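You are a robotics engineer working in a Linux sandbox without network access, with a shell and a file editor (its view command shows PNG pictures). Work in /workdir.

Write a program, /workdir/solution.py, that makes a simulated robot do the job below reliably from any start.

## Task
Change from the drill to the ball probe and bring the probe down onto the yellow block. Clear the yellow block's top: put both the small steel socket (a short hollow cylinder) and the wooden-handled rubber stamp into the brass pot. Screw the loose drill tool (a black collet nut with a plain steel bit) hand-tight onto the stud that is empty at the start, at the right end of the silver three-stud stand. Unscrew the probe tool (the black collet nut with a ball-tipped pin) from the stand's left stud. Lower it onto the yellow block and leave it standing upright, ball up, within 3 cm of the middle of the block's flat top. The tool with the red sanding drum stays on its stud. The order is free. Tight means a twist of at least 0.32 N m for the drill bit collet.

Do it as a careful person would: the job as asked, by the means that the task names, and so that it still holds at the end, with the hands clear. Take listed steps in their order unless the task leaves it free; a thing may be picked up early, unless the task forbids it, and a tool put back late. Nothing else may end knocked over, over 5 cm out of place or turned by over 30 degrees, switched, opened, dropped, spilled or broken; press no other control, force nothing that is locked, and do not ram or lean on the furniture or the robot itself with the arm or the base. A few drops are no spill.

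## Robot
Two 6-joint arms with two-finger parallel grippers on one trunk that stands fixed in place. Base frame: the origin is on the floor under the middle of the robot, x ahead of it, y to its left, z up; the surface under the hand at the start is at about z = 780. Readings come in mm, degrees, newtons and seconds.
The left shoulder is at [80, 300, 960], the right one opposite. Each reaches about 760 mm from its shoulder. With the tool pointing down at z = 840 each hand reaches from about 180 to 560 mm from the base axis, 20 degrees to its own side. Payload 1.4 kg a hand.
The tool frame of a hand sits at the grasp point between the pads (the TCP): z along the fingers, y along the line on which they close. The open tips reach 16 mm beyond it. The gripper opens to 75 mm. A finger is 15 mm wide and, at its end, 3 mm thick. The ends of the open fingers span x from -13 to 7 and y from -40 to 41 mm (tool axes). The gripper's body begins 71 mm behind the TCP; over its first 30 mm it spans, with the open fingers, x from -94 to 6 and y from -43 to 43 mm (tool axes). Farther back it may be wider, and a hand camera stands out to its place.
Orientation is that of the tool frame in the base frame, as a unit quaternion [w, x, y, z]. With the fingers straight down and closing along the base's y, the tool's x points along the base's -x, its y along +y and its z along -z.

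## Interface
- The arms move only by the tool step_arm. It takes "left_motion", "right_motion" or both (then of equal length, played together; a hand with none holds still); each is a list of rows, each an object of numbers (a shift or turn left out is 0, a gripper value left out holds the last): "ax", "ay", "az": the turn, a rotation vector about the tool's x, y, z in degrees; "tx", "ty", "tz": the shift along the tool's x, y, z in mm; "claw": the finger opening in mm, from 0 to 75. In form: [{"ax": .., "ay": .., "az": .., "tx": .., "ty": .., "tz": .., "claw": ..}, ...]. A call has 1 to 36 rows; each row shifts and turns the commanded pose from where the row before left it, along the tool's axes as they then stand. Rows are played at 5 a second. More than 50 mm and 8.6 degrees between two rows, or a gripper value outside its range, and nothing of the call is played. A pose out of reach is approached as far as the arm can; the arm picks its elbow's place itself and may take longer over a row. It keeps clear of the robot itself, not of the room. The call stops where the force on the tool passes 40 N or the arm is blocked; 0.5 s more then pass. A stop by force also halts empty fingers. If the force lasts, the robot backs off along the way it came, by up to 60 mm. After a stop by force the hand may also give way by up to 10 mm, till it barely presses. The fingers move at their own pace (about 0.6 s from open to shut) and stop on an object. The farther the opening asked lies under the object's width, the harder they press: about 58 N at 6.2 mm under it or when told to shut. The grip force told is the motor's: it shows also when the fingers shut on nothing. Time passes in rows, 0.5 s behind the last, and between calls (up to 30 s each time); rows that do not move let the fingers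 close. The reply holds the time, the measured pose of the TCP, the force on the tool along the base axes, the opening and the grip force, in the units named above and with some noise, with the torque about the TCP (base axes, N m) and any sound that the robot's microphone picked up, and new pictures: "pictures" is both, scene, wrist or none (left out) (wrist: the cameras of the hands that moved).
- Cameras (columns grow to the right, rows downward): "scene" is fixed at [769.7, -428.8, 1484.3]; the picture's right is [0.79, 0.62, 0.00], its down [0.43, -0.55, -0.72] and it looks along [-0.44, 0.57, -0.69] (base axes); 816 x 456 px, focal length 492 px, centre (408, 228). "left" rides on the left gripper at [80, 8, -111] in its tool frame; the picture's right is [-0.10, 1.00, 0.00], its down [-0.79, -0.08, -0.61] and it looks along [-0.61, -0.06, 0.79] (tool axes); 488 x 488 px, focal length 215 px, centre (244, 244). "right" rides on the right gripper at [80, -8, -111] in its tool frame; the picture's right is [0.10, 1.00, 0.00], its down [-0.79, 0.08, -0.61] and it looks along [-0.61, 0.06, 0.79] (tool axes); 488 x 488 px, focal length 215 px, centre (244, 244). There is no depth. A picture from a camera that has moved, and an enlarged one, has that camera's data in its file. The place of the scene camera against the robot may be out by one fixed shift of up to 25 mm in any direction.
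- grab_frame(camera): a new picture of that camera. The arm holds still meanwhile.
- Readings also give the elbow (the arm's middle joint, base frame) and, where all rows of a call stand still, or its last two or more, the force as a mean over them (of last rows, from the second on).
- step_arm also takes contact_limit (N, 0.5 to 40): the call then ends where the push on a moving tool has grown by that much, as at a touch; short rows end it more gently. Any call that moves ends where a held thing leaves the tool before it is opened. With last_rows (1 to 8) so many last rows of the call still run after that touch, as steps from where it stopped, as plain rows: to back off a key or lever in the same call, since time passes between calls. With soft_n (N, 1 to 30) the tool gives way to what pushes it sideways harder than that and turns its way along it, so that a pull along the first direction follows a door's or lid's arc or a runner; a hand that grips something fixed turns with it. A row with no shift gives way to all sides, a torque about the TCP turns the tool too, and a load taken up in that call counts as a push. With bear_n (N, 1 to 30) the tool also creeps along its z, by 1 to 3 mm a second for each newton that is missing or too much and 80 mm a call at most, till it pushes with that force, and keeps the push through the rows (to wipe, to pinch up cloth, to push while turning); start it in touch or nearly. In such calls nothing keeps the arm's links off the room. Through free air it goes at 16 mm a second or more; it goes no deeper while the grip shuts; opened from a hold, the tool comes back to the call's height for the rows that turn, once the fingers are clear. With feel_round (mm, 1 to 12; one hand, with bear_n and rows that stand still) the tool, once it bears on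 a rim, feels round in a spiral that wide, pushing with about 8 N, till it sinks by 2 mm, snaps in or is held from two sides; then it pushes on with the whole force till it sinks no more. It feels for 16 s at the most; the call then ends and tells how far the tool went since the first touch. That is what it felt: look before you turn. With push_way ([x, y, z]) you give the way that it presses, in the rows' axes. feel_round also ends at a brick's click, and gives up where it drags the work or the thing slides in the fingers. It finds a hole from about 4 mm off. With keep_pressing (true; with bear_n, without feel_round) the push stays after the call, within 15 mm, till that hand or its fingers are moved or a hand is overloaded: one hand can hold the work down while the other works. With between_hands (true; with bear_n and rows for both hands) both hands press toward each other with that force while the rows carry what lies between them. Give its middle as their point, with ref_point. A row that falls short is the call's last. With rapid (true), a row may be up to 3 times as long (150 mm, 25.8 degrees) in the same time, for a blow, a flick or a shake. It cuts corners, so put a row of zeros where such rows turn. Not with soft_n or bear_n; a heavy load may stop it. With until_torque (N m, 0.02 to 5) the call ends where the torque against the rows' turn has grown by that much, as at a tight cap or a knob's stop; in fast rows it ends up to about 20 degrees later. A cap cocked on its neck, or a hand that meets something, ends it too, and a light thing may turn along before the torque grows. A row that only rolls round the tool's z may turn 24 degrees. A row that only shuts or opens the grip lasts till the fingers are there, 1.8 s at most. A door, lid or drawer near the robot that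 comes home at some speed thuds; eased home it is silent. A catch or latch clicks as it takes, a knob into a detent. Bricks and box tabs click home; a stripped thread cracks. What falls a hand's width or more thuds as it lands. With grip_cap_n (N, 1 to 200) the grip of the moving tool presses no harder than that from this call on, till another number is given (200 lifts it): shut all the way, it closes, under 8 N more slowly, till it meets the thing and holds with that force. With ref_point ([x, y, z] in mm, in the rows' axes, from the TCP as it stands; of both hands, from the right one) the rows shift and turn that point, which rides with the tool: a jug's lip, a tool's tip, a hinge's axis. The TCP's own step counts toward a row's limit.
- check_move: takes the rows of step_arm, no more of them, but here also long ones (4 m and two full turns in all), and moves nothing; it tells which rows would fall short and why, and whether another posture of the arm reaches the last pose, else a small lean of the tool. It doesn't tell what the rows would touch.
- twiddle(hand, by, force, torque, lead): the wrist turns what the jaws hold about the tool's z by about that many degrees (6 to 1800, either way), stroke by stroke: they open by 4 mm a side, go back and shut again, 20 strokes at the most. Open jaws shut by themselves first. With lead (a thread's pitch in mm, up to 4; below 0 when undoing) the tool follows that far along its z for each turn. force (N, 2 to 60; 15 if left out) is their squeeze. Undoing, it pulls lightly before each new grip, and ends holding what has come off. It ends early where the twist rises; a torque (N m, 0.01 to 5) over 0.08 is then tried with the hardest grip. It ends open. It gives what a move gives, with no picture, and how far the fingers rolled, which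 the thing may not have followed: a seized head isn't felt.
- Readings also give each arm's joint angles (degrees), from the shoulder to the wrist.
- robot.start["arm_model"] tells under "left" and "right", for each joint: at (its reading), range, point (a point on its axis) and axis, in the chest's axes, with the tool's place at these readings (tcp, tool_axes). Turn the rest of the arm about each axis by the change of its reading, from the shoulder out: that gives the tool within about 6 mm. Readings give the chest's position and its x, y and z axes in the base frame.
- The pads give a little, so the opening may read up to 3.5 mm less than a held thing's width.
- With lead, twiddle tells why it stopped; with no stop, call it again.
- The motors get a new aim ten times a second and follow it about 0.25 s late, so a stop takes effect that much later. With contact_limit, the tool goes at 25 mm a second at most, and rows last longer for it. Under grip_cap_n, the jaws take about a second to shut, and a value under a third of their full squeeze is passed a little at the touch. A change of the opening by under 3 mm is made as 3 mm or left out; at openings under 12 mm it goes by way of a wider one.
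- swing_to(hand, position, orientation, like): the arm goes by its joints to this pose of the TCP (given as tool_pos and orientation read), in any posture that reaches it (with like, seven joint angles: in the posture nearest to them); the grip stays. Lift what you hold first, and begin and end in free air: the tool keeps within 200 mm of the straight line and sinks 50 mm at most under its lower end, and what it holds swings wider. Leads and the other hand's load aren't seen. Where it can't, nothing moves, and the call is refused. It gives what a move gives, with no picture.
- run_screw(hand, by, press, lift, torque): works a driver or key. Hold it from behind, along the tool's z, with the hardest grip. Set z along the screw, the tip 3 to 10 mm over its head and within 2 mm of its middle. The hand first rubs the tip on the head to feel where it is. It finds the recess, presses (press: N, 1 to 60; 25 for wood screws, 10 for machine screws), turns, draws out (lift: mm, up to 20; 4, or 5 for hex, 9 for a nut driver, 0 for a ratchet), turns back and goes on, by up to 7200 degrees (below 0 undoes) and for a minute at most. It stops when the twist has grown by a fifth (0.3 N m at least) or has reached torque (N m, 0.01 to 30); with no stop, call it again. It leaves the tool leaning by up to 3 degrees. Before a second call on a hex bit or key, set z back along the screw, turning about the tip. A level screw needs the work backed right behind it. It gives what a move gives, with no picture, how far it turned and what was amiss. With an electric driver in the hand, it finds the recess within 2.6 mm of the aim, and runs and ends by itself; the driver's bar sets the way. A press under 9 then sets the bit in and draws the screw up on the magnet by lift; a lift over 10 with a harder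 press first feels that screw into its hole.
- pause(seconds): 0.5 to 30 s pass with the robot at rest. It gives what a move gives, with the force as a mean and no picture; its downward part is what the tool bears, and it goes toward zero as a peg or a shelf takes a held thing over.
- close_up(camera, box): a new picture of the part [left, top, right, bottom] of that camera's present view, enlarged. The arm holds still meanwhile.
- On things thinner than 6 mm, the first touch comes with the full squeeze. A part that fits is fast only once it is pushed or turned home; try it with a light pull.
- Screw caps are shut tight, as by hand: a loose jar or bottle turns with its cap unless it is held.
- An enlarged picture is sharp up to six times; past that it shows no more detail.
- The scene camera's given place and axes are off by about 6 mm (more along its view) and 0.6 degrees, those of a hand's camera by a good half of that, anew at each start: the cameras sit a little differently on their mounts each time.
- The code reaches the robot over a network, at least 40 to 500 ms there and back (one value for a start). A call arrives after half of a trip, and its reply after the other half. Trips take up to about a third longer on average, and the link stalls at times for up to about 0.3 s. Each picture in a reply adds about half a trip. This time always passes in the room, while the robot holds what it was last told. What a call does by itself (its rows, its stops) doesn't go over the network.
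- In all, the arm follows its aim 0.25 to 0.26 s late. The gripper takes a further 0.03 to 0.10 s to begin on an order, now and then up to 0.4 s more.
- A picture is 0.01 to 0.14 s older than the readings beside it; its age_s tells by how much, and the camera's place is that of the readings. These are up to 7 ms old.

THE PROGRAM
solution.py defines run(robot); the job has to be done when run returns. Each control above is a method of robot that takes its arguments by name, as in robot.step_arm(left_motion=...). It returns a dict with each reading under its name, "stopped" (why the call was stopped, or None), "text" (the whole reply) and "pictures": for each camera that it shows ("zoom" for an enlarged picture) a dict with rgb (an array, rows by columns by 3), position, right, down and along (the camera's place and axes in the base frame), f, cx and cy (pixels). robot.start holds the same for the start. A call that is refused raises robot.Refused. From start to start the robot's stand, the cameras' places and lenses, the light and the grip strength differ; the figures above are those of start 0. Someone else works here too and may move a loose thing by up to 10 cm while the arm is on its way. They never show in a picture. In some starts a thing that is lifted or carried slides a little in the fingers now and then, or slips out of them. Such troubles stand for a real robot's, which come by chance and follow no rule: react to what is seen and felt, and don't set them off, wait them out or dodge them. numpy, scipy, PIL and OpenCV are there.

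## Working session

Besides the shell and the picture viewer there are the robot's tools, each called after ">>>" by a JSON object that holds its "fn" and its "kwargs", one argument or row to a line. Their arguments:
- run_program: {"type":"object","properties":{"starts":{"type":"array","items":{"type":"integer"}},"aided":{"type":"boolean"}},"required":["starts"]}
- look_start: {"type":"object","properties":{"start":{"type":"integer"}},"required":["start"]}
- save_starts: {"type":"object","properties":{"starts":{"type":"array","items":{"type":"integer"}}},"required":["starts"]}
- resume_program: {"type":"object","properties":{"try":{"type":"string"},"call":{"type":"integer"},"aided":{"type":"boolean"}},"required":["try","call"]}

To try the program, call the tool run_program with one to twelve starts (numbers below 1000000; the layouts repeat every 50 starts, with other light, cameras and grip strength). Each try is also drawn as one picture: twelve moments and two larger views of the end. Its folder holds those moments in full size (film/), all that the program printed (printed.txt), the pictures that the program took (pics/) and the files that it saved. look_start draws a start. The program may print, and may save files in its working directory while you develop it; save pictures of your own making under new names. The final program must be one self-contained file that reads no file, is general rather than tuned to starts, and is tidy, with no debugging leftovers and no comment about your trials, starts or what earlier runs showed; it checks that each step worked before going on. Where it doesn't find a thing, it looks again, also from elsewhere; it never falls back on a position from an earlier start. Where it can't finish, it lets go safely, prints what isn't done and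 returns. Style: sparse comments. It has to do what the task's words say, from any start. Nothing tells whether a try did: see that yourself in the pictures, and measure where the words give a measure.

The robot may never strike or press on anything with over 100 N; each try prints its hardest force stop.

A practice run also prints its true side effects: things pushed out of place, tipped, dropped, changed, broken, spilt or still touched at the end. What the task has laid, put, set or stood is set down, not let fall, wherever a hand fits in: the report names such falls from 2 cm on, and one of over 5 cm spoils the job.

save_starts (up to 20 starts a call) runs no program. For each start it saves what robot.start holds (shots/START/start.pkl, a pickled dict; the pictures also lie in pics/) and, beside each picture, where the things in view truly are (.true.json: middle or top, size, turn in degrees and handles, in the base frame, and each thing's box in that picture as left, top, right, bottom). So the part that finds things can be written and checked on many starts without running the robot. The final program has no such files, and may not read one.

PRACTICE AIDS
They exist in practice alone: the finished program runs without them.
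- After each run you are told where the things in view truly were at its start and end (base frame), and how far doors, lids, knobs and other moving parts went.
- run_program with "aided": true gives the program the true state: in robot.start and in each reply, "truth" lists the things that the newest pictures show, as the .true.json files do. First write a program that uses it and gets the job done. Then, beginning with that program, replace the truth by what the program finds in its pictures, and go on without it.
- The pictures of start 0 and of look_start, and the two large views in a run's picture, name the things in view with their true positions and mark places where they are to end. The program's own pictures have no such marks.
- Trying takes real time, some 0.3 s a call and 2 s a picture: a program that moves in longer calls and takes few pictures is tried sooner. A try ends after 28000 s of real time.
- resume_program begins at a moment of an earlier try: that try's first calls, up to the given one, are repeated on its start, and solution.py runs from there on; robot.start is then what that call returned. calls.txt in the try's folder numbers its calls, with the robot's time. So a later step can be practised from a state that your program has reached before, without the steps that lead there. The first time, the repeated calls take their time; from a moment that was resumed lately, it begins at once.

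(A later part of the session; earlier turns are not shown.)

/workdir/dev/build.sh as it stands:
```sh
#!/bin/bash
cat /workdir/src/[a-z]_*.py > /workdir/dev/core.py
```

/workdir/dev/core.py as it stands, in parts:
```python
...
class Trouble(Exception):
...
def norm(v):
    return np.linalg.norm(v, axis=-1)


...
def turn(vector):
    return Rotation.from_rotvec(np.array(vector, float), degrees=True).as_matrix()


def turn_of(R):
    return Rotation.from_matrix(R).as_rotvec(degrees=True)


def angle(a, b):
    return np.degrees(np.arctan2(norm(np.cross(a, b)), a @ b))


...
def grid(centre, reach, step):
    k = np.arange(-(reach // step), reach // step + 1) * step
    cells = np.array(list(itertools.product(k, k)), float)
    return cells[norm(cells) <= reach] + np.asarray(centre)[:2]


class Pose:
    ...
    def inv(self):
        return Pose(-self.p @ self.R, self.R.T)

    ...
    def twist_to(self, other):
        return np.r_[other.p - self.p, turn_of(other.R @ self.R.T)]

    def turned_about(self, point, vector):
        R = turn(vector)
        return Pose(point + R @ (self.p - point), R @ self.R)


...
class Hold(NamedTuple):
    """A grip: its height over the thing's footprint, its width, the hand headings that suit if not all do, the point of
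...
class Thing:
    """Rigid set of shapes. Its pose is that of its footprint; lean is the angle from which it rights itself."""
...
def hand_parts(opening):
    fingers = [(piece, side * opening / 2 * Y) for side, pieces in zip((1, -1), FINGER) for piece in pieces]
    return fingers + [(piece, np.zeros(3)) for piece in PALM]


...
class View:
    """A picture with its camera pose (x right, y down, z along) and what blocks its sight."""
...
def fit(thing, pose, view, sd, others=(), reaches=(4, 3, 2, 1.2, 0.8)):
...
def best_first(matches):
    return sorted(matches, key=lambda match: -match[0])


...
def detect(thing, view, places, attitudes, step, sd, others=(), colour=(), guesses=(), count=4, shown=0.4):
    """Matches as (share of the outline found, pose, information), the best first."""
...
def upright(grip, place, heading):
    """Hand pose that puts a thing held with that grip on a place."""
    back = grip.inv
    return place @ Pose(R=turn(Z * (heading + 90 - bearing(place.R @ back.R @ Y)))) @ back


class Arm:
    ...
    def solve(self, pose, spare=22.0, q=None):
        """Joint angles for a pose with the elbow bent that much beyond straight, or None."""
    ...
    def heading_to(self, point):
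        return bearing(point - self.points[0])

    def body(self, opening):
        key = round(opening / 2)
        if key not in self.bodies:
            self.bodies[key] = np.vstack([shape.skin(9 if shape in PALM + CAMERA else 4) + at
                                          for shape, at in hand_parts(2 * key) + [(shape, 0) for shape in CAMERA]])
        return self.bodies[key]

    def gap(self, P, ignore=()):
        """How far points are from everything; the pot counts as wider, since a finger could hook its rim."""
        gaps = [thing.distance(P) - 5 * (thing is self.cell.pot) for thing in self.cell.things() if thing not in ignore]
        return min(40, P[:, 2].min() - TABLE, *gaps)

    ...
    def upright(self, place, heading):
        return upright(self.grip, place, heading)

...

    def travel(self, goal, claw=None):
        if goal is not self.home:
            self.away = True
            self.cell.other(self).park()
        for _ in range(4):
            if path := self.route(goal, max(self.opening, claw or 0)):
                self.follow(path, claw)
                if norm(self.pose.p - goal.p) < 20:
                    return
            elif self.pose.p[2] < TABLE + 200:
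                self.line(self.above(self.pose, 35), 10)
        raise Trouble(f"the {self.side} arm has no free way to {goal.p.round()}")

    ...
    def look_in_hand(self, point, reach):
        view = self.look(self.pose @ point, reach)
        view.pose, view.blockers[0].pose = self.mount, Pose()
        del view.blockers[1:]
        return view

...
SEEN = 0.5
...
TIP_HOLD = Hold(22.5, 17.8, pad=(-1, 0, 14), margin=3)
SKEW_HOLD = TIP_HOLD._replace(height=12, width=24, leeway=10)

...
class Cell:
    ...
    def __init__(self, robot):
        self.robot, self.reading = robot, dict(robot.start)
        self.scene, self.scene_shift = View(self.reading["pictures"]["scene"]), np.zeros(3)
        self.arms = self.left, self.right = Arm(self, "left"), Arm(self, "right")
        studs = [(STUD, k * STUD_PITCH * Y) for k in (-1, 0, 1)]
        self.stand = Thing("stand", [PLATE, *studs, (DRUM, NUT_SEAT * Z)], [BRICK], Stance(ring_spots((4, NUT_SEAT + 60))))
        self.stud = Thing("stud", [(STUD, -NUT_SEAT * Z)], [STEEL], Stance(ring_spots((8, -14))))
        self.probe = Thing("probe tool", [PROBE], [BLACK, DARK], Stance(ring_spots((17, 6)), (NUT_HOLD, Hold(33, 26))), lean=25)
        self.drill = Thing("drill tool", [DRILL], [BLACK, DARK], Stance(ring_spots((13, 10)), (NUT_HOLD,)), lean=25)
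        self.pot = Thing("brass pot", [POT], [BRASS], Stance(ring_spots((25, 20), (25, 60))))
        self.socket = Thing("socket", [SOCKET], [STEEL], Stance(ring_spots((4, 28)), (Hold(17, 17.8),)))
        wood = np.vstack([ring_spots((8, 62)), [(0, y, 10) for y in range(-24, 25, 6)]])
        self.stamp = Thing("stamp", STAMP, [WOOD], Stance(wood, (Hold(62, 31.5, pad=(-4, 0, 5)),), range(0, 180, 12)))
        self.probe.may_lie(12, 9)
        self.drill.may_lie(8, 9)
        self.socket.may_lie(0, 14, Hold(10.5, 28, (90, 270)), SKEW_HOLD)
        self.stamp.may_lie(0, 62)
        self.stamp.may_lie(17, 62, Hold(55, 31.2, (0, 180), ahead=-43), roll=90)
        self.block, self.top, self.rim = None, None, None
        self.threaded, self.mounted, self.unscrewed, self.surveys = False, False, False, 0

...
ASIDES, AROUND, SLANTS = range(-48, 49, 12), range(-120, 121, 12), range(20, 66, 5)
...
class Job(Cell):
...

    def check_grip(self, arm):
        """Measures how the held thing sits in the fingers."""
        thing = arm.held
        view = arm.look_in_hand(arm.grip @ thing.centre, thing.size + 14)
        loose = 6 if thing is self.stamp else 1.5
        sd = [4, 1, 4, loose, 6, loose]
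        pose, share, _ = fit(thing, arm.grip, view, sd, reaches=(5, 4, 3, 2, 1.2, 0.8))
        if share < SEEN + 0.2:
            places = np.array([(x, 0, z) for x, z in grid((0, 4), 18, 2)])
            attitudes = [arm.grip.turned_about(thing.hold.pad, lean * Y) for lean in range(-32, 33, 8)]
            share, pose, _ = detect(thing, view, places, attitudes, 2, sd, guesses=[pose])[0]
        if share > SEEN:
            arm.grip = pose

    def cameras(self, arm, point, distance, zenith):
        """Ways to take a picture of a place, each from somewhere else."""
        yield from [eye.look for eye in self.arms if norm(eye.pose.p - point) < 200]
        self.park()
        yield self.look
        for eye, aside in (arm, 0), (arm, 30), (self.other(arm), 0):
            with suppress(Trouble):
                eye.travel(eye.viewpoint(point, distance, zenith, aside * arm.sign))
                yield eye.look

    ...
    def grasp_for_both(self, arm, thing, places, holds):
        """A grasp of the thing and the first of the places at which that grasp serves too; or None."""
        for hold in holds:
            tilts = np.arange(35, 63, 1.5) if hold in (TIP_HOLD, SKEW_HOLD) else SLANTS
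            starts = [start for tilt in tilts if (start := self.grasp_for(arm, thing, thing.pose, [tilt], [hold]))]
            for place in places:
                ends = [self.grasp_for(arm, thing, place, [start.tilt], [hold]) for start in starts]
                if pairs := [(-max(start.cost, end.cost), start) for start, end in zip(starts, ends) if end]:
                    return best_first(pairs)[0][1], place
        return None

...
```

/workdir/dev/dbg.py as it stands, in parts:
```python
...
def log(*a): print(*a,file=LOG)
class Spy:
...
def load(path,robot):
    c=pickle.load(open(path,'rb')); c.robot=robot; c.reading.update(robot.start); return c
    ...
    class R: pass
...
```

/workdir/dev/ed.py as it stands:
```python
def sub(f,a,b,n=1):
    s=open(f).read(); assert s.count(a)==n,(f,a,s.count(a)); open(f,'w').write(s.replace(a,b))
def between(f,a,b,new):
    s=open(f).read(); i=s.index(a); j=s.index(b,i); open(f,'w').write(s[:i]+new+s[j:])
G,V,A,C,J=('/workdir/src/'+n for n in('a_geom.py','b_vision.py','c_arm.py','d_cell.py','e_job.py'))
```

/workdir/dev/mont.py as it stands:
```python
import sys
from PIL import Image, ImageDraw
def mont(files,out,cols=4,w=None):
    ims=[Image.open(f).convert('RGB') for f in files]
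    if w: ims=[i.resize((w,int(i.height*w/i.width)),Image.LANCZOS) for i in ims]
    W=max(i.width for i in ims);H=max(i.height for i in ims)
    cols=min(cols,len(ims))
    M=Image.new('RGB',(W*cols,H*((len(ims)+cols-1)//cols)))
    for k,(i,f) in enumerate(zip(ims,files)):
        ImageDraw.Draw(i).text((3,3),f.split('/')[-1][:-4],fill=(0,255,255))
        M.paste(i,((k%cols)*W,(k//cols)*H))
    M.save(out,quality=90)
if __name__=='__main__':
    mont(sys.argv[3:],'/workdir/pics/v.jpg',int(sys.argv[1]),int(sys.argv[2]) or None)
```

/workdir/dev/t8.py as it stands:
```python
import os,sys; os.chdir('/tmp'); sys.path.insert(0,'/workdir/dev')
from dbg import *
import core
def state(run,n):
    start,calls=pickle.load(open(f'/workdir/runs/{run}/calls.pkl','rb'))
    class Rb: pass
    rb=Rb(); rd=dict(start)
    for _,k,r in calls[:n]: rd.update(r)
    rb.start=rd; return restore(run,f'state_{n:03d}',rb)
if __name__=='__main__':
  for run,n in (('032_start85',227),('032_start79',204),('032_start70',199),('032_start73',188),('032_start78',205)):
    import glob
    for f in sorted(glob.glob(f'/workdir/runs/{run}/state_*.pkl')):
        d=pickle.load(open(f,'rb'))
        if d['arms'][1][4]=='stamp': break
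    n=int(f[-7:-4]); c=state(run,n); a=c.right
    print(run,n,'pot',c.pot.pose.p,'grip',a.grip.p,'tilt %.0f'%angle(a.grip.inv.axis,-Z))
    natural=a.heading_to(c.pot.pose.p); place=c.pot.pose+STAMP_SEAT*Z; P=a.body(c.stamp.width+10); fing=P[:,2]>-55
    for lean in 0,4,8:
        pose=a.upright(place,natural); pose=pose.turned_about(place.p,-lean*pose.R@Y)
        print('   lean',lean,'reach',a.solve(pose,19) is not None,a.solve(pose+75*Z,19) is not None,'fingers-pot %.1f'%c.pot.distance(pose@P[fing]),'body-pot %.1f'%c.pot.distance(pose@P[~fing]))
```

View /workdir/pics/v.jpg

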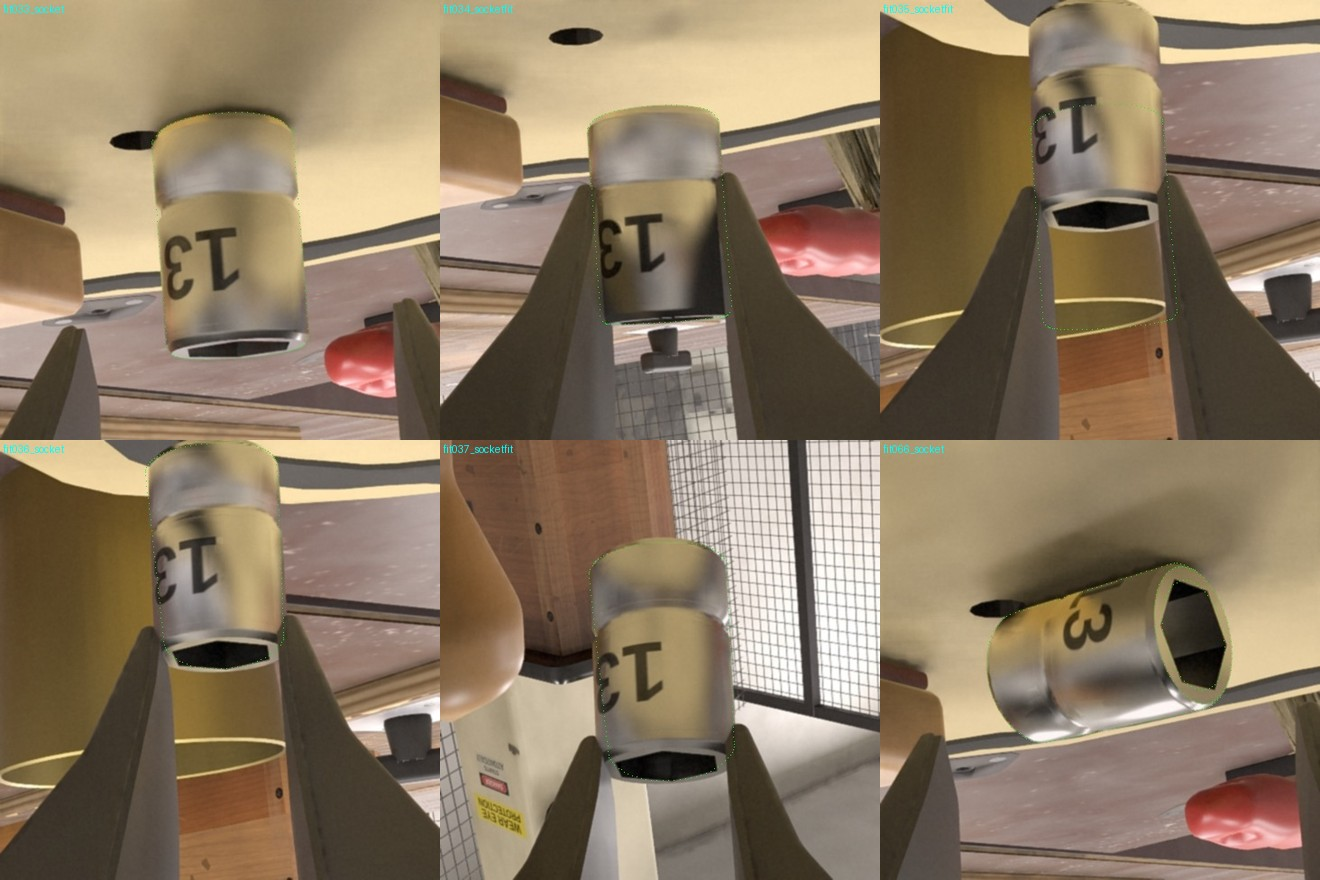

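```bash
cd /workdir/dev; ls ../runs/039_start151/state* | head -12 | xargs -n1 basename | tr '\n' ' '; cat > t11.py <<'E'
from t8 import *
run='039_start151'
start,calls=pickle.load(open(f'/workdir/runs/{run}/calls.pkl','rb'))
c=state(run,136); a=c.left; thing=a.held
for n in (138,144):
    for name,k,r in calls[:n]: c.reading.update(r)
    pic=calls[n-1][2]['pictures']['zoom']
    view=View(pic,a.mount,a.grey,[Thing("hand", hand_parts(a.opening), pose=Pose())])
    sd=[4,1,4,1.5,6,1.5]
    places = np.array([(x, 0, z) for x, z in grid((0, 4), 18, 2)])
    print(n,a.grip.p,turn_of(a.grip.R))
    for leans in (range(-32,33,8),[0],[-8],[-16],[-24],[8]):
        attitudes = [a.grip.turned_about(thing.hold.pad, lean * Y) for lean in leans]
        for s,p,_ in core.detect(thing, view, places, attitudes, 2, sd)[:4 if len(leans)>1 else 1]:
            print('  ',list(leans)[:1],'%.2f'%s,p.p,a.grip.twist_to(p))
E
python t11.py; ls /tmp/fit0*socket.jpg | head -12; cd ..; python dev/mont.py 3 440 /tmp/fit00[1-6]_socket.jpg
```

```text
state_021.pkl state_120.pkl state_136.pkl state_139.pkl state_140.pkl state_155.pkl state_158.pkl state_180.pkl state_194.pkl state_209.pkl state_221.pkl state_222.pkl 138 [11.2  0.2 23.3] [ -30.1 -127.4   14.3]
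   [-32] 0.73 [22.3  0.6 32.1] [11.   0.4  8.8 -0.5 35.9  1.4]
   [-32] 0.69 [-5.2  0.4 28.4] [-16.4   0.2   5.1   0.3  -3.9  -0.3]
   [-32] 0.68 [22.5  0.5 32.5] [11.3  0.4  9.3 -0.5 31.1  1.3]
   [-32] 0.55 [18.1  0.3 39.9] [ 6.9  0.1 16.6 -0.2 -8.   0.3]
   [0] 0.85 [20.4  0.6 35.9] [ 9.2  0.4 12.6 -0.2 -0.6  0.2]
   [-8] 0.89 [19.8  0.6 36.1] [ 8.5  0.4 12.8 -0.6 -7.5  0.7]
   [-16] 0.82 [19.9  0.6 35.7] [  8.6   0.5  12.4  -0.3 -11.6   0.3]
   [-24] 0.83 [19.8  0.6 35.7] [  8.6   0.5  12.5  -0.3 -11.9   0.4]
   [8] 0.86 [21.9  0.7 32.9] [10.7  0.6  9.6 -0.6  2.4  0.6]
144 [11.2  0.2 23.3] [ -30.1 -127.4   14.3]
   [-32] 0.73 [23.6  0.7 29. ] [12.4  0.5  5.8 -0.3 35.   0.7]
   [-32] 0.69 [22.9  0.7 31.4] [11.7  0.5  8.2 -0.2 33.4  0.4]
   [-32] 0.64 [20.7  0.4 39.8] [ 9.5  0.3 16.6  0.   7.1 -0. ]
   [-32] 0.59 [16.8  0.7 47.2] [ 5.5  0.5 23.9 -0.2 -1.4  0.2]
   [0] 0.90 [20.6  0.7 34.8] [ 9.3  0.5 11.5 -0.5 -3.7  0.5]
   [-8] 0.84 [20.3  0.7 35.2] [ 9.1  0.5 12.  -0.5 -7.2  0.5]
   [-16] 0.88 [19.4  0.7 36.7] [ 8.2  0.5 13.4 -0.4 -7.6  0.5]
   [-24] 0.82 [18.7  0.6 37.6] [  7.5   0.4  14.3  -0.3 -12.2   0.3]
   [8] 0.73 [23.   0.8 33.3] [11.8  0.7 10.  -0.6  6.5  0.7]
/tmp/fit001_socket.jpg
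/tmp/fit002_socket.jpg
/tmp/fit003_socket.jpg
/tmp/fit004_socket.jpg
/tmp/fit005_socket.jpg
/tmp/fit006_socket.jpg
/tmp/fit007_socket.jpg
/tmp/fit008_socket.jpg
/tmp/fit009_socket.jpg
/tmp/fit010_socket.jpg
/tmp/fit011_socket.jpg
/tmp/fit012_socket.jpg
```

View /workdir/pics/v.jpg

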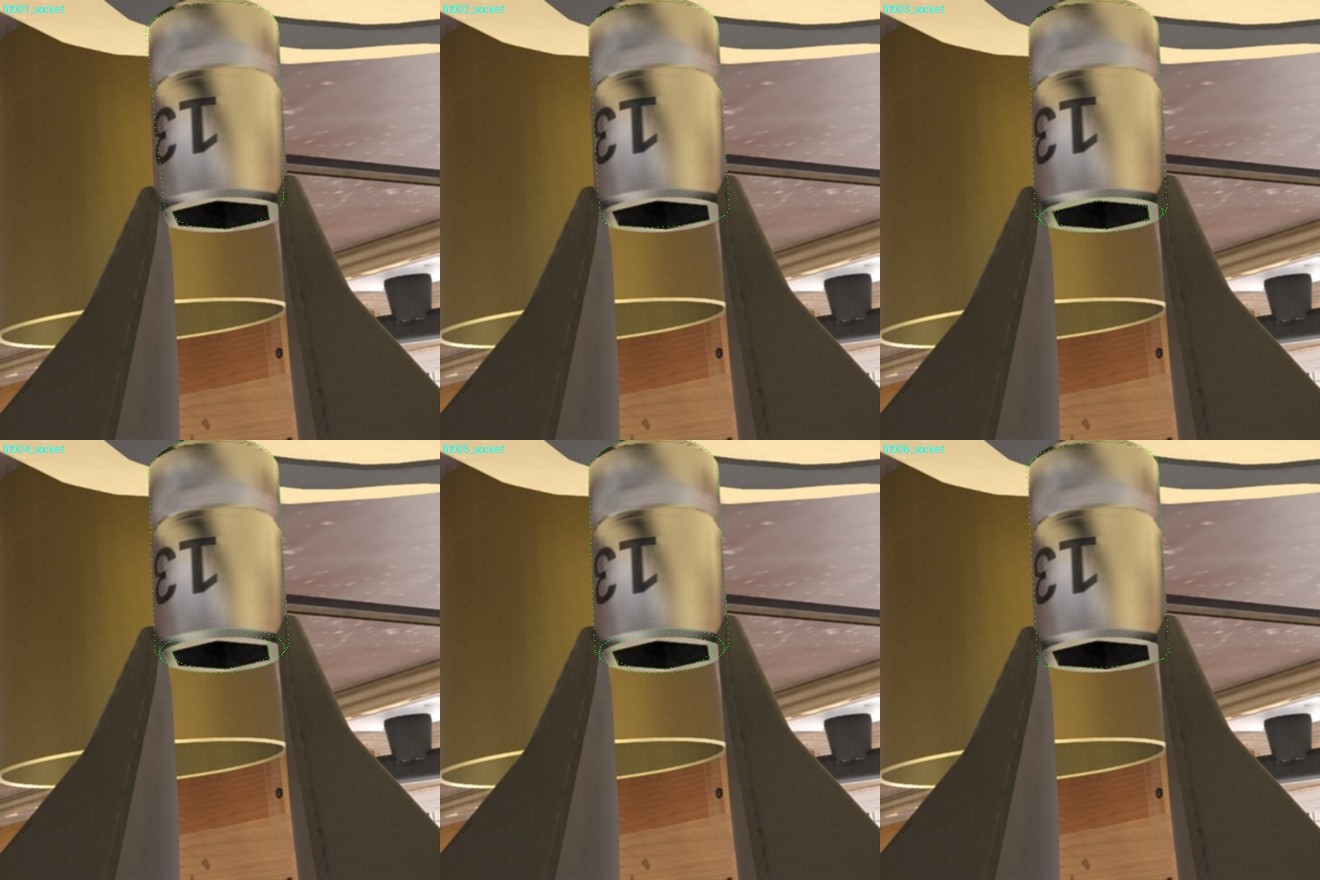

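```bash
cd /workdir/dev; grep -A4 "^#220 " ../runs/039_start151/log.txt | cut -c1-200; cat > t11.py <<'E'
from t8 import *
run='039_start151'
c=state(run,221); a=c.left; thing=a.held
print(a.grip.p,turn_of(a.grip.R),thing.hold,'tilt',angle(a.pose.axis,-Z))
for place in (c.top@Pose((-50,-100,0)),c.top@Pose((22,25,0)),c.top):
  natural=a.heading_to(place.p); P=a.body(thing.width+14); f=P[:,2]>-55
  for lean in -10,0,10:
    pose=upright(a.grip,place,natural); pose = pose.turned_about(place.p, -lean * pose.R @ Y) + abs(lean) / 4 * Z
    print(place.p,lean,'tilt %.0f'%angle(pose.axis,-Z),a.solve(pose,12) is not None,'%.1f %.1f'%(a.gap(pose@P[f],[thing]),a.gap(pose@P[~f],[thing])),(pose.R@Y)[2])
E
python t11.py; cd ..; R=runs/039_start151; python dev/mont.py 4 360 $R/fit08[6-9]_*.jpg
```

```text
#220 t=379.7 step_arm l n=4   p=[696.0, 142.2, 854.6] F=[-2.2, 0.8, -3.1] M=[0.02, -0.07, 0.01] w=21.8 g=59.3
#221 close_up {'camera': 'left', 'box': [199, 181, 286, 269]}
   fit[88] socket [ 7.5  0.2 16.9] [-132.3  -50.7   74.1] moved [ 0.3  0.2  0.  -0.2  3.6  0.1] share 0.41
   detect[89] socket lying [-4.2  0.2  6.7] [-129.8  -49.3   77. ] share 0.51 0.3s
X> set_down
[-4.2  0.2  6.7] [-129.8  -49.3   77. ] Hold(height=12, width=24, ways=(), pad=(-1, 0, 14), margin=3, ahead=0.0, leeway=10) tilt 50.923517631316635
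[634.9   3.6 822.9] -10 tilt 49 True -12.0 -10.2 0.0788614681325139
[634.9   3.6 822.9] 0 tilt 59 True -14.0 -9.4 0.07886146813251392
[634.9   3.6 822.9] 10 tilt 69 True -10.6 -10.1 0.07886146813251395
[706.9 128.2 833.3] -10 tilt 50 True -12.0 17.0 0.08560224271899362
[706.9 128.2 833.3] 0 tilt 60 True -14.0 10.5 0.08560224271899361
[706.9 128.2 833.3] 10 tilt 70 True -10.6 -2.4 0.08560224271899361
[684.9 103.3 831.2] -10 tilt 50 True -12.0 5.6 0.08449268682479072
[684.9 103.3 831.2] 0 tilt 60 True -14.0 4.1 0.08449268682479072
[684.9 103.3 831.2] 10 tilt 70 True -10.6 -5.7 0.08449268682479072
```

View /workdir/pics/v.jpg

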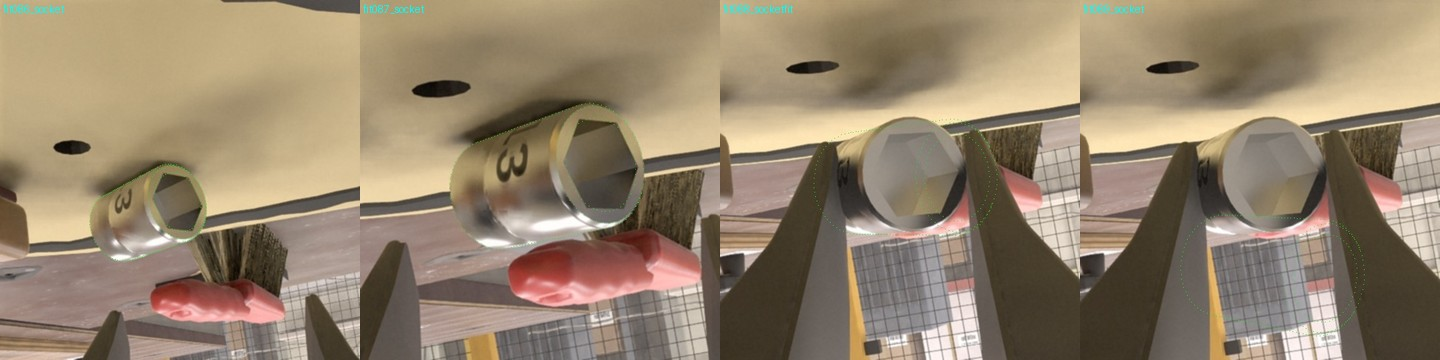

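```bash
cd /workdir; for f in runs/02[4-9]_start*/log.txt runs/03*_start*/log.txt; do awk -v f=$f '/^   fit\[/{p=$0;next} /^   detect/{if(p!=""&&p!~/stud/){split(f,a,"/"); print a[2], p, "||", $0}} {p=""}' $f; done | sed 's/moved \[[^]]*\]//; s/  */ /g' | cut -c1-200
```

```text
024_start23 fit[25] drill tool [ 2. -0.4 20.3] [ 36.3 -155.9 -6.4] share 0.59 || detect[26] drill tool [ 3.3 0. 29.6] [ 36.7 -157.3 -5.5] share 0.91 0.3s
024_start26 fit[66] probe tool [ 5.5 1.2 23.2] [ 0. -135.8 0.2] share 0.48 || detect[67] probe tool [ 5.8 1.3 22.9] [ 0.2 -135.7 0.5] share 0.49 0.3s
024_start27 fit[37] socket [10.4 -0.1 27.8] [ 108.1 -109.9 -31. ] share 0.69 || detect[38] socket [11.4 -0.2 26.8] [ 104.3 -106.1 -36.1] share 0.84 0.3s
026_start26 fit[60] probe tool [ 7.9 -0.8 21.5] [ -0. -129.2 -0.1] share 0.47 || detect[61] probe tool [13.9 0.1 23.5] [ 0.6 -130.7 1.3] share 0.84 0.6s
026_start32 fit[67] probe tool [ 8.5 0.5 19. ] [ -0.1 -135.9 -0.3] share 0.70 || detect[68] probe tool [11.9 -0.2 13.8] [ -0.7 -133.2 -1.6] share 0.84 0.5s
029_start60 fit[93] probe tool [ 7.7 0.3 21.7] [ 0. -151.6 0.1] share 0.57 || detect[94] probe tool [11.3 0.3 29.6] [ 0.1 -152.3 0.2] share 0.90 0.3s
029_start64 fit[84] probe tool [ 8.6 -0.1 19.9] [ 0.1 -136.9 0.3] share 0.55 || detect[85] probe tool [13.8 -0.2 26.3] [ 0. -138.7 0.1] share 0.91 0.3s
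029_start68 fit[35] socket [ 7.8 -0.2 22.8] [ -10.9 -135.9 4.6] share 0.69 || detect[36] socket [ 8.8 0.1 18.7] [ -11.5 -142.6 3.7] share 0.75 0.2s
029_start69 fit[40] socket [12.5 -0.1 20. ] [ 83.1 -123.1 -27.1] share 0.53 || detect[41] socket [ 9.9 0.3 26.6] [ 80.9 -119.8 -29.2] share 0.97 0.3s
029_start71 fit[34] socket [ 5.3 0.9 18.6] [ -29.6 -127.6 14.2] share 0.44 || detect[35] socket [12. 2.2 7. ] [ -29.3 -127.2 14.7] share 0.78 0.2s
029_start71 fit[259] probe tool [ 9.9 -0.1 18.5] [ -0.3 -138.4 -0.7] share 0.64 || detect[260] probe tool [11.4 -0.1 19.9] [ -0.2 -135.4 -0.4] share 0.85 0.2s
030_start76 fit[14] probe tool [ 9.8 -0. 19.5] [ 0.1 -133.5 0.2] share 0.68 || detect[15] probe tool [14.3 0.4 15.4] [ -0.1 -126.1 -0.2] share 0.77 0.2s
031_start76 fit[28] stamp [10.3 0.4 82. ] [ -2.7 -125.7 -0.9] share 0.67 || detect[29] stamp lying [-19. -0.1 85.5] [ -1.4 -148.4 -2.1] share 0.86 0.3s
032_start72 fit[35] socket [ 8.6 -0. 22.8] [ 24.3 -127.7 -11.3] share 0.52 || detect[36] socket [ 8.9 -0. 29.5] [ 23.2 -123. -12.7] share 0.99 0.2s
033_start84 fit[37] socket [ 4.8 -0.1 23.3] [ -33.8 -139.4 12.2] share 0.56 || detect[38] socket [ 9.4 0. 27.7] [ -32. -132.2 14. ] share 0.93 0.2s
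033_start84 fit[50] stamp [49. -1.3 36.8] [-132. -39.8 83.2] share 0.68 || detect[51] stamp [49.9 -2. 37.1] [-135.6 -37.2 80.7] share 0.94 0.4s
033_start88 fit[40] socket [ 6. -0.2 20.2] [ 70.8 -131.7 -19.9] share 0.51 || detect[41] socket [ 8.2 -0.1 24.8] [ 68.8 -128.5 -23.1] share 0.97 0.3s
033_start88 fit[90] probe tool [ 6.2 0.1 20.9] [ 0.1 -139.2 0.2] share 0.69 || detect[91] probe tool [ 4.1 -0.2 20.7] [ -0.1 -148.2 -0.5] share 0.85 0.2s
038_start108 fit[94] socket [ 6.1 -0.6 18.6] [100.1 -99.9 -42.8] share 0.57 || detect[95] socket lying [ 3.9 -0. 20.3] [ 111.2 -110.4 -29.3] share 0.84 0.2s
038_start121 fit[70] probe tool [10.3 -0.2 18.4] [ 0.6 -124.6 1.1] share 0.51 || detect[71] probe tool [15. 0.3 20.1] [ 0.7 -127.7 1.3] share 0.81 0.3s
038_start91 fit[47] stamp [38.5 0.3 33. ] [ 38.9 -116.7 -21.8] share 0.63 || detect[48] stamp [36.2 0.5 32.5] [ 38.4 -115.7 -20.8] share 0.95 0.5s
039_start151 fit[35] socket [11.2 0.4 23.2] [ -30.8 -129.9 13.6] share 0.48 || detect[36] socket [22.3 0.6 32.1] [-20.6 -92.8 21.8] share 0.73 0.2s
039_start151 fit[88] socket [ 7.5 0.2 16.9] [-132.3 -50.7 74.1] share 0.41 || detect[89] socket lying [-4.2 0.2 6.7] [-129.8 -49.3 77. ] share 0.51 0.3s
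039_start97 fit[27] drill tool [ 3.1 -0.1 23.5] [ 31.2 -159.1 -5.1] share 0.56 || detect[28] drill tool [ 3.5 0. 28.7] [ 31.5 -160.4 -4.4] share 0.89 0.2s
```

```bash
cd /workdir/dev; cat > t12.py <<'E'
"In-hand fits: compares the logged result with a search per attitude."
from t8 import *
import glob,re
core.detect=sys.modules['dbg']._detect; core.fit=sys.modules['dbg']._fit
def nums(s): return np.array(s.split(),float)
def cases(limit):
    for f in sorted(glob.glob('/workdir/runs/029_start*/log.txt')+glob.glob('/workdir/runs/03[2389]_start*/log.txt')+glob.glob('/workdir/runs/04*_start*/log.txt')):
        L=open(f).read().split('\n'); run=f.split('/')[-2]
        for i,l in enumerate(L):
            m=re.match(r'   fit\[(\d+)\] (.*?) \[(.*?)\] \[(.*?)\] moved \[(.*?)\] share ([\d.]+)',l)
            if not m or abs(nums(m[3])[0])>100 or float(m[6])>=limit: continue
            c=re.match(r"#(\d+) close_up \{'camera': '(\w+)'",L[i-1])
            if not c: continue
            mv=nums(m[5]); prior=Pose(nums(m[3])-mv[:3],turn(-mv[3:])@turn(nums(m[4])))
            yield run,int(c[1]),c[2],m[2],prior,float(m[6]),L[i+1] if L[i+1].startswith('   detect') else ''
def setup(run,n,side,name):
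    S=sorted(int(f[-7:-4]) for f in glob.glob(f'/workdir/runs/{run}/state_*.pkl'))
    later=[s for s in S if s>=n] or S[-1:]
    c=state(run,later[0]); start,calls=pickle.load(open(f'/workdir/runs/{run}/calls.pkl','rb'))
    for _,k,r in calls[:n]: c.reading.update(r)
    a=getattr(c,side); thing=next(t for t in (c.socket,c.stamp,c.probe,c.drill) if t.name==name)
    view=View(calls[n-1][2]['pictures']['zoom'],a.mount,a.grey,[Thing("hand", hand_parts(a.opening), pose=Pose())])
    return c,a,thing,view
if __name__=='__main__':
  for run,n,side,name,prior,share,det in cases(float(sys.argv[1])):
    try: c,a,thing,view=setup(run,n,side,name)
    except Exception as e: print(run,n,'skip',repr(e)[:50]); continue
    loose = 6 if thing is c.stamp else 1.5
    sd = [4, 1, 4, loose, 6, loose]
    places = np.array([(x, 0, z) for x, z in grid((0, 4), 18, 2)]); t=time.process_time(); R=[]
    for lean in range(-24,25,8):
        R+=[m for m in core.detect(thing, view, places, [prior.turned_about(thing.hold.pad, lean * Y)], 2, sd,count=3) if m[1]]
    down=a.pose.R.T@-Z
    def show(m): tw=prior.twist_to(m[1]); pad=prior.inv@thing.hold.pad; d=m[1]@pad-thing.hold.pad; return '%.2f down %5.1f side %4.1f turn %5.1f'%(m[0],d@down,norm(d-(d@down)*down),tw[4])
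    R=best_first(R); best=R[0]
    alt=next((m for m in R if norm(best[1].twist_to(m[1])[:3])>5 or abs(best[1].twist_to(m[1])[4])>12),None)
    print(run,n,name[:6],'%.2f'%share,det[-15:-5],'|',show(best),'| alt',alt and show(alt),'%.1fs'%(time.process_time()-t),flush=True)
E
timeout 550 python t12.py 0.85
```

```text
029_start60 361 probe  0.57 share 0.90 | 0.90 down  10.2 side  0.6 turn   3.4 | alt 0.56 down   7.8 side  0.5 turn -13.5 1.3s
029_start62 131 socket 0.73  | 0.87 down  -1.8 side  3.8 turn  -1.8 | alt 0.82 down  -0.0 side  6.2 turn   7.4 0.9s
029_start62 315 probe  0.83  | 0.87 down   0.1 side  0.6 turn  -0.7 | alt 0.75 down   0.6 side  4.5 turn  -6.7 1.3s
029_start64 347 probe  0.55 share 0.91 | 0.92 down   8.3 side  0.8 turn   2.3 | alt 0.52 down  10.8 side  1.3 turn  19.5 1.3s
029_start66 383 probe  0.77  | 0.83 down  -0.1 side  5.4 turn   1.1 | alt 0.66 down   0.5 side  5.7 turn  14.5 1.3s
029_start66 385 probe  0.76  | 0.79 down   0.4 side  2.8 turn  -1.2 | alt 0.65 down   1.5 side  1.7 turn  14.9 1.4s
029_start67 169 socket 0.84  | 0.86 down   0.7 side  2.4 turn   9.6 | alt 0.79 down   0.5 side  0.9 turn  -2.6 1.1s
029_start67 342 probe  0.76  | 0.90 down  -0.9 side  2.0 turn  -1.7 | alt 0.75 down  -0.3 side  4.3 turn -15.0 1.3s
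029_start67 344 probe  0.84  | 0.93 down  -0.8 side  0.2 turn  -3.9 | alt 0.81 down  -0.1 side  4.1 turn -11.7 1.4s
029_start68 155 socket 0.69 share 0.75 | 0.81 down   7.9 side  2.1 turn  -0.2 | alt 0.76 down  10.9 side  7.6 turn  13.5 1.0s
029_start68 386 probe  0.84  | 0.84 down   0.1 side  0.1 turn  -3.4 | alt 0.70 down   0.0 side  4.0 turn -13.6 1.4s
029_start69 132 socket 0.83  | 0.90 down  -2.6 side  1.9 turn   0.9 | alt 0.75 down   6.0 side 13.3 turn   8.2 1.2s
029_start69 134 socket 0.82  | 0.92 down  -1.8 side  3.1 turn  -0.3 | alt 0.75 down   6.1 side 10.8 turn  11.4 1.1s
029_start69 162 socket 0.53 share 0.97 | 0.97 down   1.9 side  2.5 turn  -0.9 | alt 0.73 down   3.3 side  4.3 turn  12.5 1.0s
029_start71 138 socket 0.44 share 0.78 | 0.89 down   0.3 side  5.5 turn  -4.2 | alt 0.84 down  -2.1 side  3.2 turn   5.9 0.9s
029_start71 140 socket 0.75  | 0.91 down   3.0 side 15.2 turn  -7.4 | alt 0.83 down   3.5 side  8.6 turn   2.0 0.9s
029_start71 561 probe  0.64 share 0.85 | 0.86 down   3.7 side  1.3 turn   1.4 | alt 0.80 down   4.3 side  4.9 turn  -6.6 1.3s
029_start76 479 probe  0.82  | 0.86 down   1.5 side  0.2 turn  -1.5 | alt 0.72 down   2.0 side  5.0 turn  -6.0 1.3s
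032_start101 161 socket 0.79  | 0.88 down   0.5 side  2.5 turn   1.6 | alt 0.87 down   2.5 side  3.9 turn   2.4 1.0s
032_start101 395 probe  0.82  | 0.87 down  -0.5 side  4.6 turn   2.3 | alt 0.79 down   0.2 side  0.4 turn  -0.5 1.3s
032_start106 158 socket 0.84  | 0.88 down   2.5 side  6.0 turn  -1.2 | alt 0.88 down   0.7 side  1.6 turn   5.9 0.9s
032_start106 409 probe  0.78  | 0.86 down   0.9 side  3.7 turn   0.6 | alt 0.67 down   0.2 side  1.3 turn  -8.8 1.2s
032_start106 411 probe  0.82  | 0.80 down   0.5 side  4.2 turn   0.8 | alt 0.71 down   1.4 side  1.7 turn  -1.6 1.3s
032_start72 135 socket 0.52 share 0.99 | 0.99 down   6.9 side  3.8 turn   1.2 | alt 0.86 down   6.4 side  4.0 turn  16.4 0.9s
032_start72 372 probe  0.82  | 0.85 down   0.1 side  3.0 turn  -1.6 | alt 0.79 down  -0.3 side  1.0 turn -10.2 1.4s
032_start73 253 stamp 0.84  | 0.92 down   0.2 side  1.9 turn   2.1 | alt 0.64 down   1.7 side  8.3 turn -13.9 1.4s
032_start78 134 socket 0.84  | 1.00 down   0.9 side  0.2 turn   1.0 | alt 0.64 down  10.6 side 15.1 turn  14.1 1.0s
032_start78 136 socket 0.81  | 0.81 down   1.2 side  1.9 turn   4.1 | alt 0.65 down   6.9 side  8.1 turn  22.3 1.0s
032_start78 415 probe  0.83  | 0.85 down   0.1 side  0.1 turn   0.2 | alt 0.70 down   1.0 side  3.1 turn -10.2 1.2s
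032_start79 429 probe  0.79  | 0.92 down  -1.6 side  3.2 turn   5.5 | alt 0.84 down  -0.6 side  0.2 turn  -3.4 1.2s
032_start79 459 probe  0.83  | 0.81 down  -0.0 side  0.1 turn   0.2 | alt 0.62 down   1.1 side  6.1 turn -13.4 1.3s
032_start79 483 probe  0.84  | 0.84 down  -0.6 side  0.6 turn   1.6 | alt 0.68 down   0.8 side  8.4 turn -14.1 1.2s
032_start79 565 stamp 0.84  | 0.85 down  -1.0 side  0.7 turn   0.9 | alt 0.55 down  -0.0 side  6.6 turn -12.8 1.5s
032_start81 233 stamp 0.83  | 0.84 down  -0.6 side  1.8 turn  -2.6 | alt 0.77 down   2.6 side 11.0 turn   1.0 1.3s
032_start81 393 probe  0.80  | 0.82 down   0.1 side  0.5 turn   0.4 | alt 0.69 down  -0.9 side  8.9 turn  -7.4 1.3s
032_start85 472 probe  0.82  | 0.86 down   0.2 side  3.2 turn   0.3 | alt 0.65 down  -0.4 side  2.8 turn -10.1 1.2s
032_start85 474 probe  0.73  | 0.73 down   1.6 side  1.6 turn  -1.4 | alt 0.70 down   2.0 side  1.8 turn  15.5 1.2s
033_start111 228 socket 0.75  | 0.95 down   1.2 side  6.0 turn  -2.5 | alt 0.80 down   2.3 side 12.7 turn  -3.3 0.9s
033_start111 731 stamp 0.82  | 0.89 down  -1.8 side  0.9 turn   1.9 | alt 0.73 down  -1.7 side  1.4 turn  -9.1 1.4s
033_start111 954 probe  0.79  | 0.82 down   0.2 side  1.3 turn  -5.7 | alt 0.80 down  -0.3 side  1.6 turn   7.4 1.2s
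033_start111 989 probe  0.73  | 0.88 down   0.9 side  4.7 turn   1.2 | alt 0.75 down  -0.2 side  4.0 turn  -6.9 1.2s
033_start111 1015 probe  0.83  | 0.81 down  -0.1 side  0.9 turn  -4.8 | alt 0.74 down  -0.9 side  2.3 turn   8.8 1.3s
033_start116 396 probe  0.75  | 0.89 down  -1.7 side  2.5 turn   1.8 | alt 0.76 down  -0.9 side  2.9 turn  -0.7 1.3s
033_start116 398 probe  0.84  | 0.84 down  -0.8 side  1.8 turn  -1.2 | alt 0.76 down   0.4 side  3.3 turn  -1.8 1.3s
033_start82 148 socket 0.84  | 0.89 down   2.9 side  6.5 turn   6.5 | alt 0.84 down  -7.7 side  5.0 turn   7.3 0.9s
033_start83 234 stamp 0.84  | 0.89 down   0.6 side  4.0 turn   0.0 | alt 0.63 down  -0.1 side  7.9 turn -13.7 1.4s
033_start84 143 socket 0.56 share 0.93 | 0.96 down   4.7 side  1.0 turn   1.3 | alt 0.81 down   8.2 side  6.0 turn  14.9 0.9s
033_start84 194 stamp 0.68 share 0.94 | 0.94 down   3.6 side  1.8 turn   2.7 | alt 0.72 down   4.8 side  2.4 turn  -8.3 1.3s
033_start85 384 probe  0.84  | 0.85 down   0.3 side  1.5 turn  -1.5 | alt 0.68 down   0.6 side  5.8 turn -13.2 1.3s
033_start86 35 drill  0.84  | 0.90 down   0.1 side  0.5 turn   0.1 | alt 0.71 down   3.1 side  3.7 turn -15.4 1.1s
033_start87 371 probe  0.84  | 0.89 down   0.1 side  1.5 turn  -1.7 | alt 0.78 down   0.6 side  3.2 turn -11.2 1.2s
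033_start87 514 probe  0.81  | 0.87 down   1.2 side  0.3 turn  -1.1 | alt 0.76 down   2.0 side  6.9 turn -12.3 1.2s
033_start88 131 socket 0.83  | 0.90 down   3.6 side  7.2 turn   2.6 | alt 0.89 down   0.6 side  0.8 turn  -2.9 1.0s
033_start88 153 socket 0.76  | 0.97 down   1.1 side  0.5 turn   7.8 | alt 0.69 down   4.2 side 19.8 turn  16.9 1.0s
033_start88 155 socket 0.51 share 0.97 | 1.00 down   5.1 side  1.8 turn   4.8 | alt 0.66 down   9.1 side 11.2 turn  19.0 1.0s
033_start88 346 probe  0.69 share 0.85 | 0.86 down  -1.4 side  0.8 turn  -7.7 | alt 0.67 down   1.8 side  9.2 turn -12.3 1.2s
038_start102 142 socket 0.78  | 0.82 down   0.4 side  0.9 turn  -7.2 | alt 0.81 down   1.0 side  1.9 turn  12.2 0.9s
038_start105 133 socket 0.84  | 0.93 down   0.5 side  1.1 turn  -0.3 | alt 0.87 down   5.2 side 18.1 turn  15.7 1.0s
038_start108 262 socket 0.57 share 0.84 | 0.86 down   0.0 side  2.3 turn -24.2 | alt 0.86 down   0.3 side  2.8 turn  -7.3 0.9s
038_start108 293 stamp 0.75  | 0.94 down   0.7 side  2.4 turn   0.4 | alt 0.68 down   3.9 side  1.5 turn  -7.9 1.4s
038_start108 295 stamp 0.72  | 0.94 down   0.9 side  2.7 turn   6.3 | alt 0.62 down  -2.7 side 12.0 turn -12.8 1.5s
038_start121 378 probe  0.84  | 0.88 down   0.8 side  3.4 turn   0.3 | alt 0.75 down   1.6 side  1.1 turn  -3.9 1.2s
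038_start121 380 probe  0.51 share 0.81 | 0.80 down   5.2 side  1.5 turn  -5.2 | alt 0.69 down   4.7 side  6.3 turn -16.9 1.3s
038_start126 172 socket 0.80  | 0.78 down   3.1 side  7.0 turn   1.4 | alt 0.74 down   5.2 side 13.6 turn   2.1 0.9s
038_start126 266 stamp 0.84  | 0.89 down   0.8 side  1.8 turn  -0.5 | alt 0.78 down   0.5 side  1.5 turn   9.2 1.4s
038_start126 437 probe  0.82  | 0.83 down   0.1 side  0.2 turn   0.6 | alt 0.73 down   2.0 side  5.9 turn   4.7 1.2s
038_start91 188 stamp 0.63 share 0.95 | 0.95 down  -2.0 side  1.2 turn   0.3 | alt 0.78 down  -0.9 side  5.4 turn  -1.4 1.4s
038_start91 355 probe  0.83  | 0.87 down   0.2 side  0.1 turn  -3.4 | alt 0.72 down   1.2 side  4.1 turn  -9.7 1.2s
039_start131 172 socket 0.82  | 0.88 down   0.0 side  1.0 turn   5.0 | alt 0.82 down   2.7 side  7.1 turn   2.1 0.9s
039_start137 174 socket 0.82  | 0.89 down   1.6 side  4.0 turn  -4.8 | alt 0.81 down   2.3 side  5.2 turn   9.5 0.9s
039_start137 176 socket 0.82  | 1.00 down  -0.6 side  1.3 turn  -1.5 | alt 0.92 down   1.0 side  4.3 turn  10.8 0.9s
039_start151 138 socket 0.48 share 0.73 | 0.88 down  15.0 side  1.9 turn   1.1 | alt 0.82 down  15.5 side  1.2 turn -11.9 1.0s
039_start151 144 socket 0.75  | 0.80 down  -3.2 side  0.6 turn  13.3 | alt 0.75 down   1.1 side 12.8 turn  -7.1 0.9s
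039_start151 221 socket 0.41 share 0.51 | 0.51 down -13.8 side 11.2 turn   3.2 | alt 0.50 down -15.8 side  2.4 turn  12.4 1.0s
039_start156 391 probe  0.84  | 0.91 down   0.6 side  2.4 turn  -4.9 | alt 0.64 down   0.5 side  7.6 turn -21.6 1.2s
039_start156 393 probe  0.73  | 0.77 down  -0.1 side  0.8 turn  -3.6 | alt 0.63 down  -0.2 side  9.5 turn -22.1 1.2s
039_start97 35 drill  0.56 share 0.89 | 0.91 down   8.4 side  0.4 turn  -2.9 | alt 0.80 down  11.8 side  4.4 turn -15.8 1.1s
039_start98 368 probe  0.81  | 0.87 down   1.4 side  2.4 turn  -1.2 | alt 0.77 down   1.2 side  0.9 turn -11.8 1.3s
039_start98 370 probe  0.84  | 0.85 down   0.0 side  1.3 turn   2.5 | alt 0.77 down   0.6 side  3.6 turn -10.8 1.3s
039_start99 166 socket 0.84  | 0.86 down   0.2 side  2.9 turn   5.4 | alt 0.72 down   5.4 side 13.4 turn  11.9 1.0s
```

```bash
cd /workdir/dev; cat > /tmp/e.py <<'E'
import sys; sys.path.insert(0,'/workdir/dev')
from ed import *
between(J,'    def check_grip(self, arm):','    def cameras(','''    def check_grip(self, arm):
        """Measures how the held thing sits in the fingers; it is likelier to slide down than to turn or shift otherwise."""
        thing, grip, pad = arm.held, arm.grip, arm.held.hold.pad
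        view = arm.look_in_hand(grip @ thing.centre, thing.size + 14)
        loose = 6 if thing is self.stamp else 1.5
        sd = [4, 1, 4, loose, 6, loose]

        def merit(share, pose):
            slid = arm.pose.R @ (pose @ (grip.inv @ pad) - pad)
            return share - norm(slid.clip((-99, -99, 0))) / 100 - norm(grip.twist_to(pose)[3:]) / 300

        pose, share, _ = fit(thing, grip, view, sd, reaches=(5, 4, 3, 2, 1.2, 0.8))
        matches = [(SEEN, grip), (merit(share, pose), pose)]
        if share < SEEN + 0.3:
            places = np.array([(x, 0, z) for x, z in grid((0, 4), 18, 2)])
            for lean in range(-24, 25, 8):
                share, pose, _ = detect(thing, view, places, [grip.turned_about(pad, lean * Y)], 2, sd, count=3)[0]
                if share > SEEN + 0.15:
                    matches.append((merit(share, pose), pose))
        arm.grip = best_first(matches)[0][1]

''')
sub(A,'''    def travel(self, goal, claw=None):
''','''    def travel(self, goal, claw=None):
        if claw and self.held:
            raise Trouble(f"the {self.side} hand still holds the {self.held.name}")
''')
sub(C,'''SKEW_HOLD = TIP_HOLD._replace(height=12, width=24, leeway=10)''','''SKEW_HOLDS = [TIP_HOLD._replace(height=12, width=24, leeway=10, ways=[way + k for way in range(0, 360, 90) for k in {skew, -skew}])
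              for skew in (0, 18, 36)]''')
sub(C,'''Hold(10.5, 28, (90, 270)), SKEW_HOLD)''','''Hold(10.5, 28, (90, 270)), *SKEW_HOLDS)''')
sub(C,'''(Hold(17, 17.8),)))''','''(Hold(17, 17.8),)), lean=25)''')
sub(J,'''if hold in (TIP_HOLD, SKEW_HOLD) else SLANTS''','''if hold.pad == TIP_HOLD.pad else SLANTS''')
sub(J,'''[start.tilt], [hold]) for start in starts]''','''[start.tilt], [hold._replace(ways=())]) for start in starts]''')
E
python /tmp/e.py; sh build.sh; awk 'length>130' core.py; cat cover6.py; cat mk.py; cat sol_res.py
```

```text
SKEW_HOLDS = [TIP_HOLD._replace(height=12, width=24, leeway=10, ways=[way + k for way in range(0, 360, 90) for k in {skew, -skew}])
from plan import *
off=OFFS[int(sys.argv[1])]; lying=int(sys.argv[2]); print(off,'lying'*lying)
for x in (72,56,32,0,-32,-60):
    row=''
    for y in (90,60,34,10,-15,-45):
      row+=' |'
      for yaw in ((-45,0,45,90) if lying else (0,)):
        c=fake(off,Job); virtual(c,False); c.drill.pose=c.seat(-1); s=c.socket; s.rest(s.stances[lying]); s.pose=c.top@Pose((x,y,0),turn(yaw*Z))
        if c.inside_ring(s.pose.p)<5 or norm(np.array([x,y-34]))>105 or not c.is_free(s,s.pose,8): row+='     '; continue
        try: c.fetch(s,c.tilts_for_pot(s)); row+='%5s'%c.trace
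        except Trouble: row+='%5s'%(c.trace+'X')
    print('%4d'%x,row,flush=True)
"usage: mk.py RUN:CALL[:code] ... -> scen.py"
import sys,pickle
FULL="[print(job.attempt(*s),job.attempt(job.let_go)) for s in ([job.put_in_pot,job.socket],[job.put_in_pot,job.stamp])]; job.attempt(job.park)"
S={}
for a in sys.argv[1:]:
    run,n,*code=a.split(':',2); start,calls=pickle.load(open(f'/workdir/runs/{run}/calls.pkl','rb')); t=[r['time_s'] for _,_,r in calls[:int(n)] if 'time_s' in r][-1]
    S[t]=(run,f'state_{int(n):03d}',code[0] if code else FULL); print(run,n,t)
open('/workdir/dev/scen.py','w').write(f'S={S!r}\ndef pick(t): return S[min(S,key=lambda k:abs(k-t))]\n')
import sys; sys.path.insert(0,'/workdir/dev')
from dbg import *
import core, scen
def body(robot):
    run,state,code=scen.pick(robot.start['time_s'])
    job=restore(run,state,robot); exec(code,dict(globals(),job=job))
run=wrap_run(body)
```

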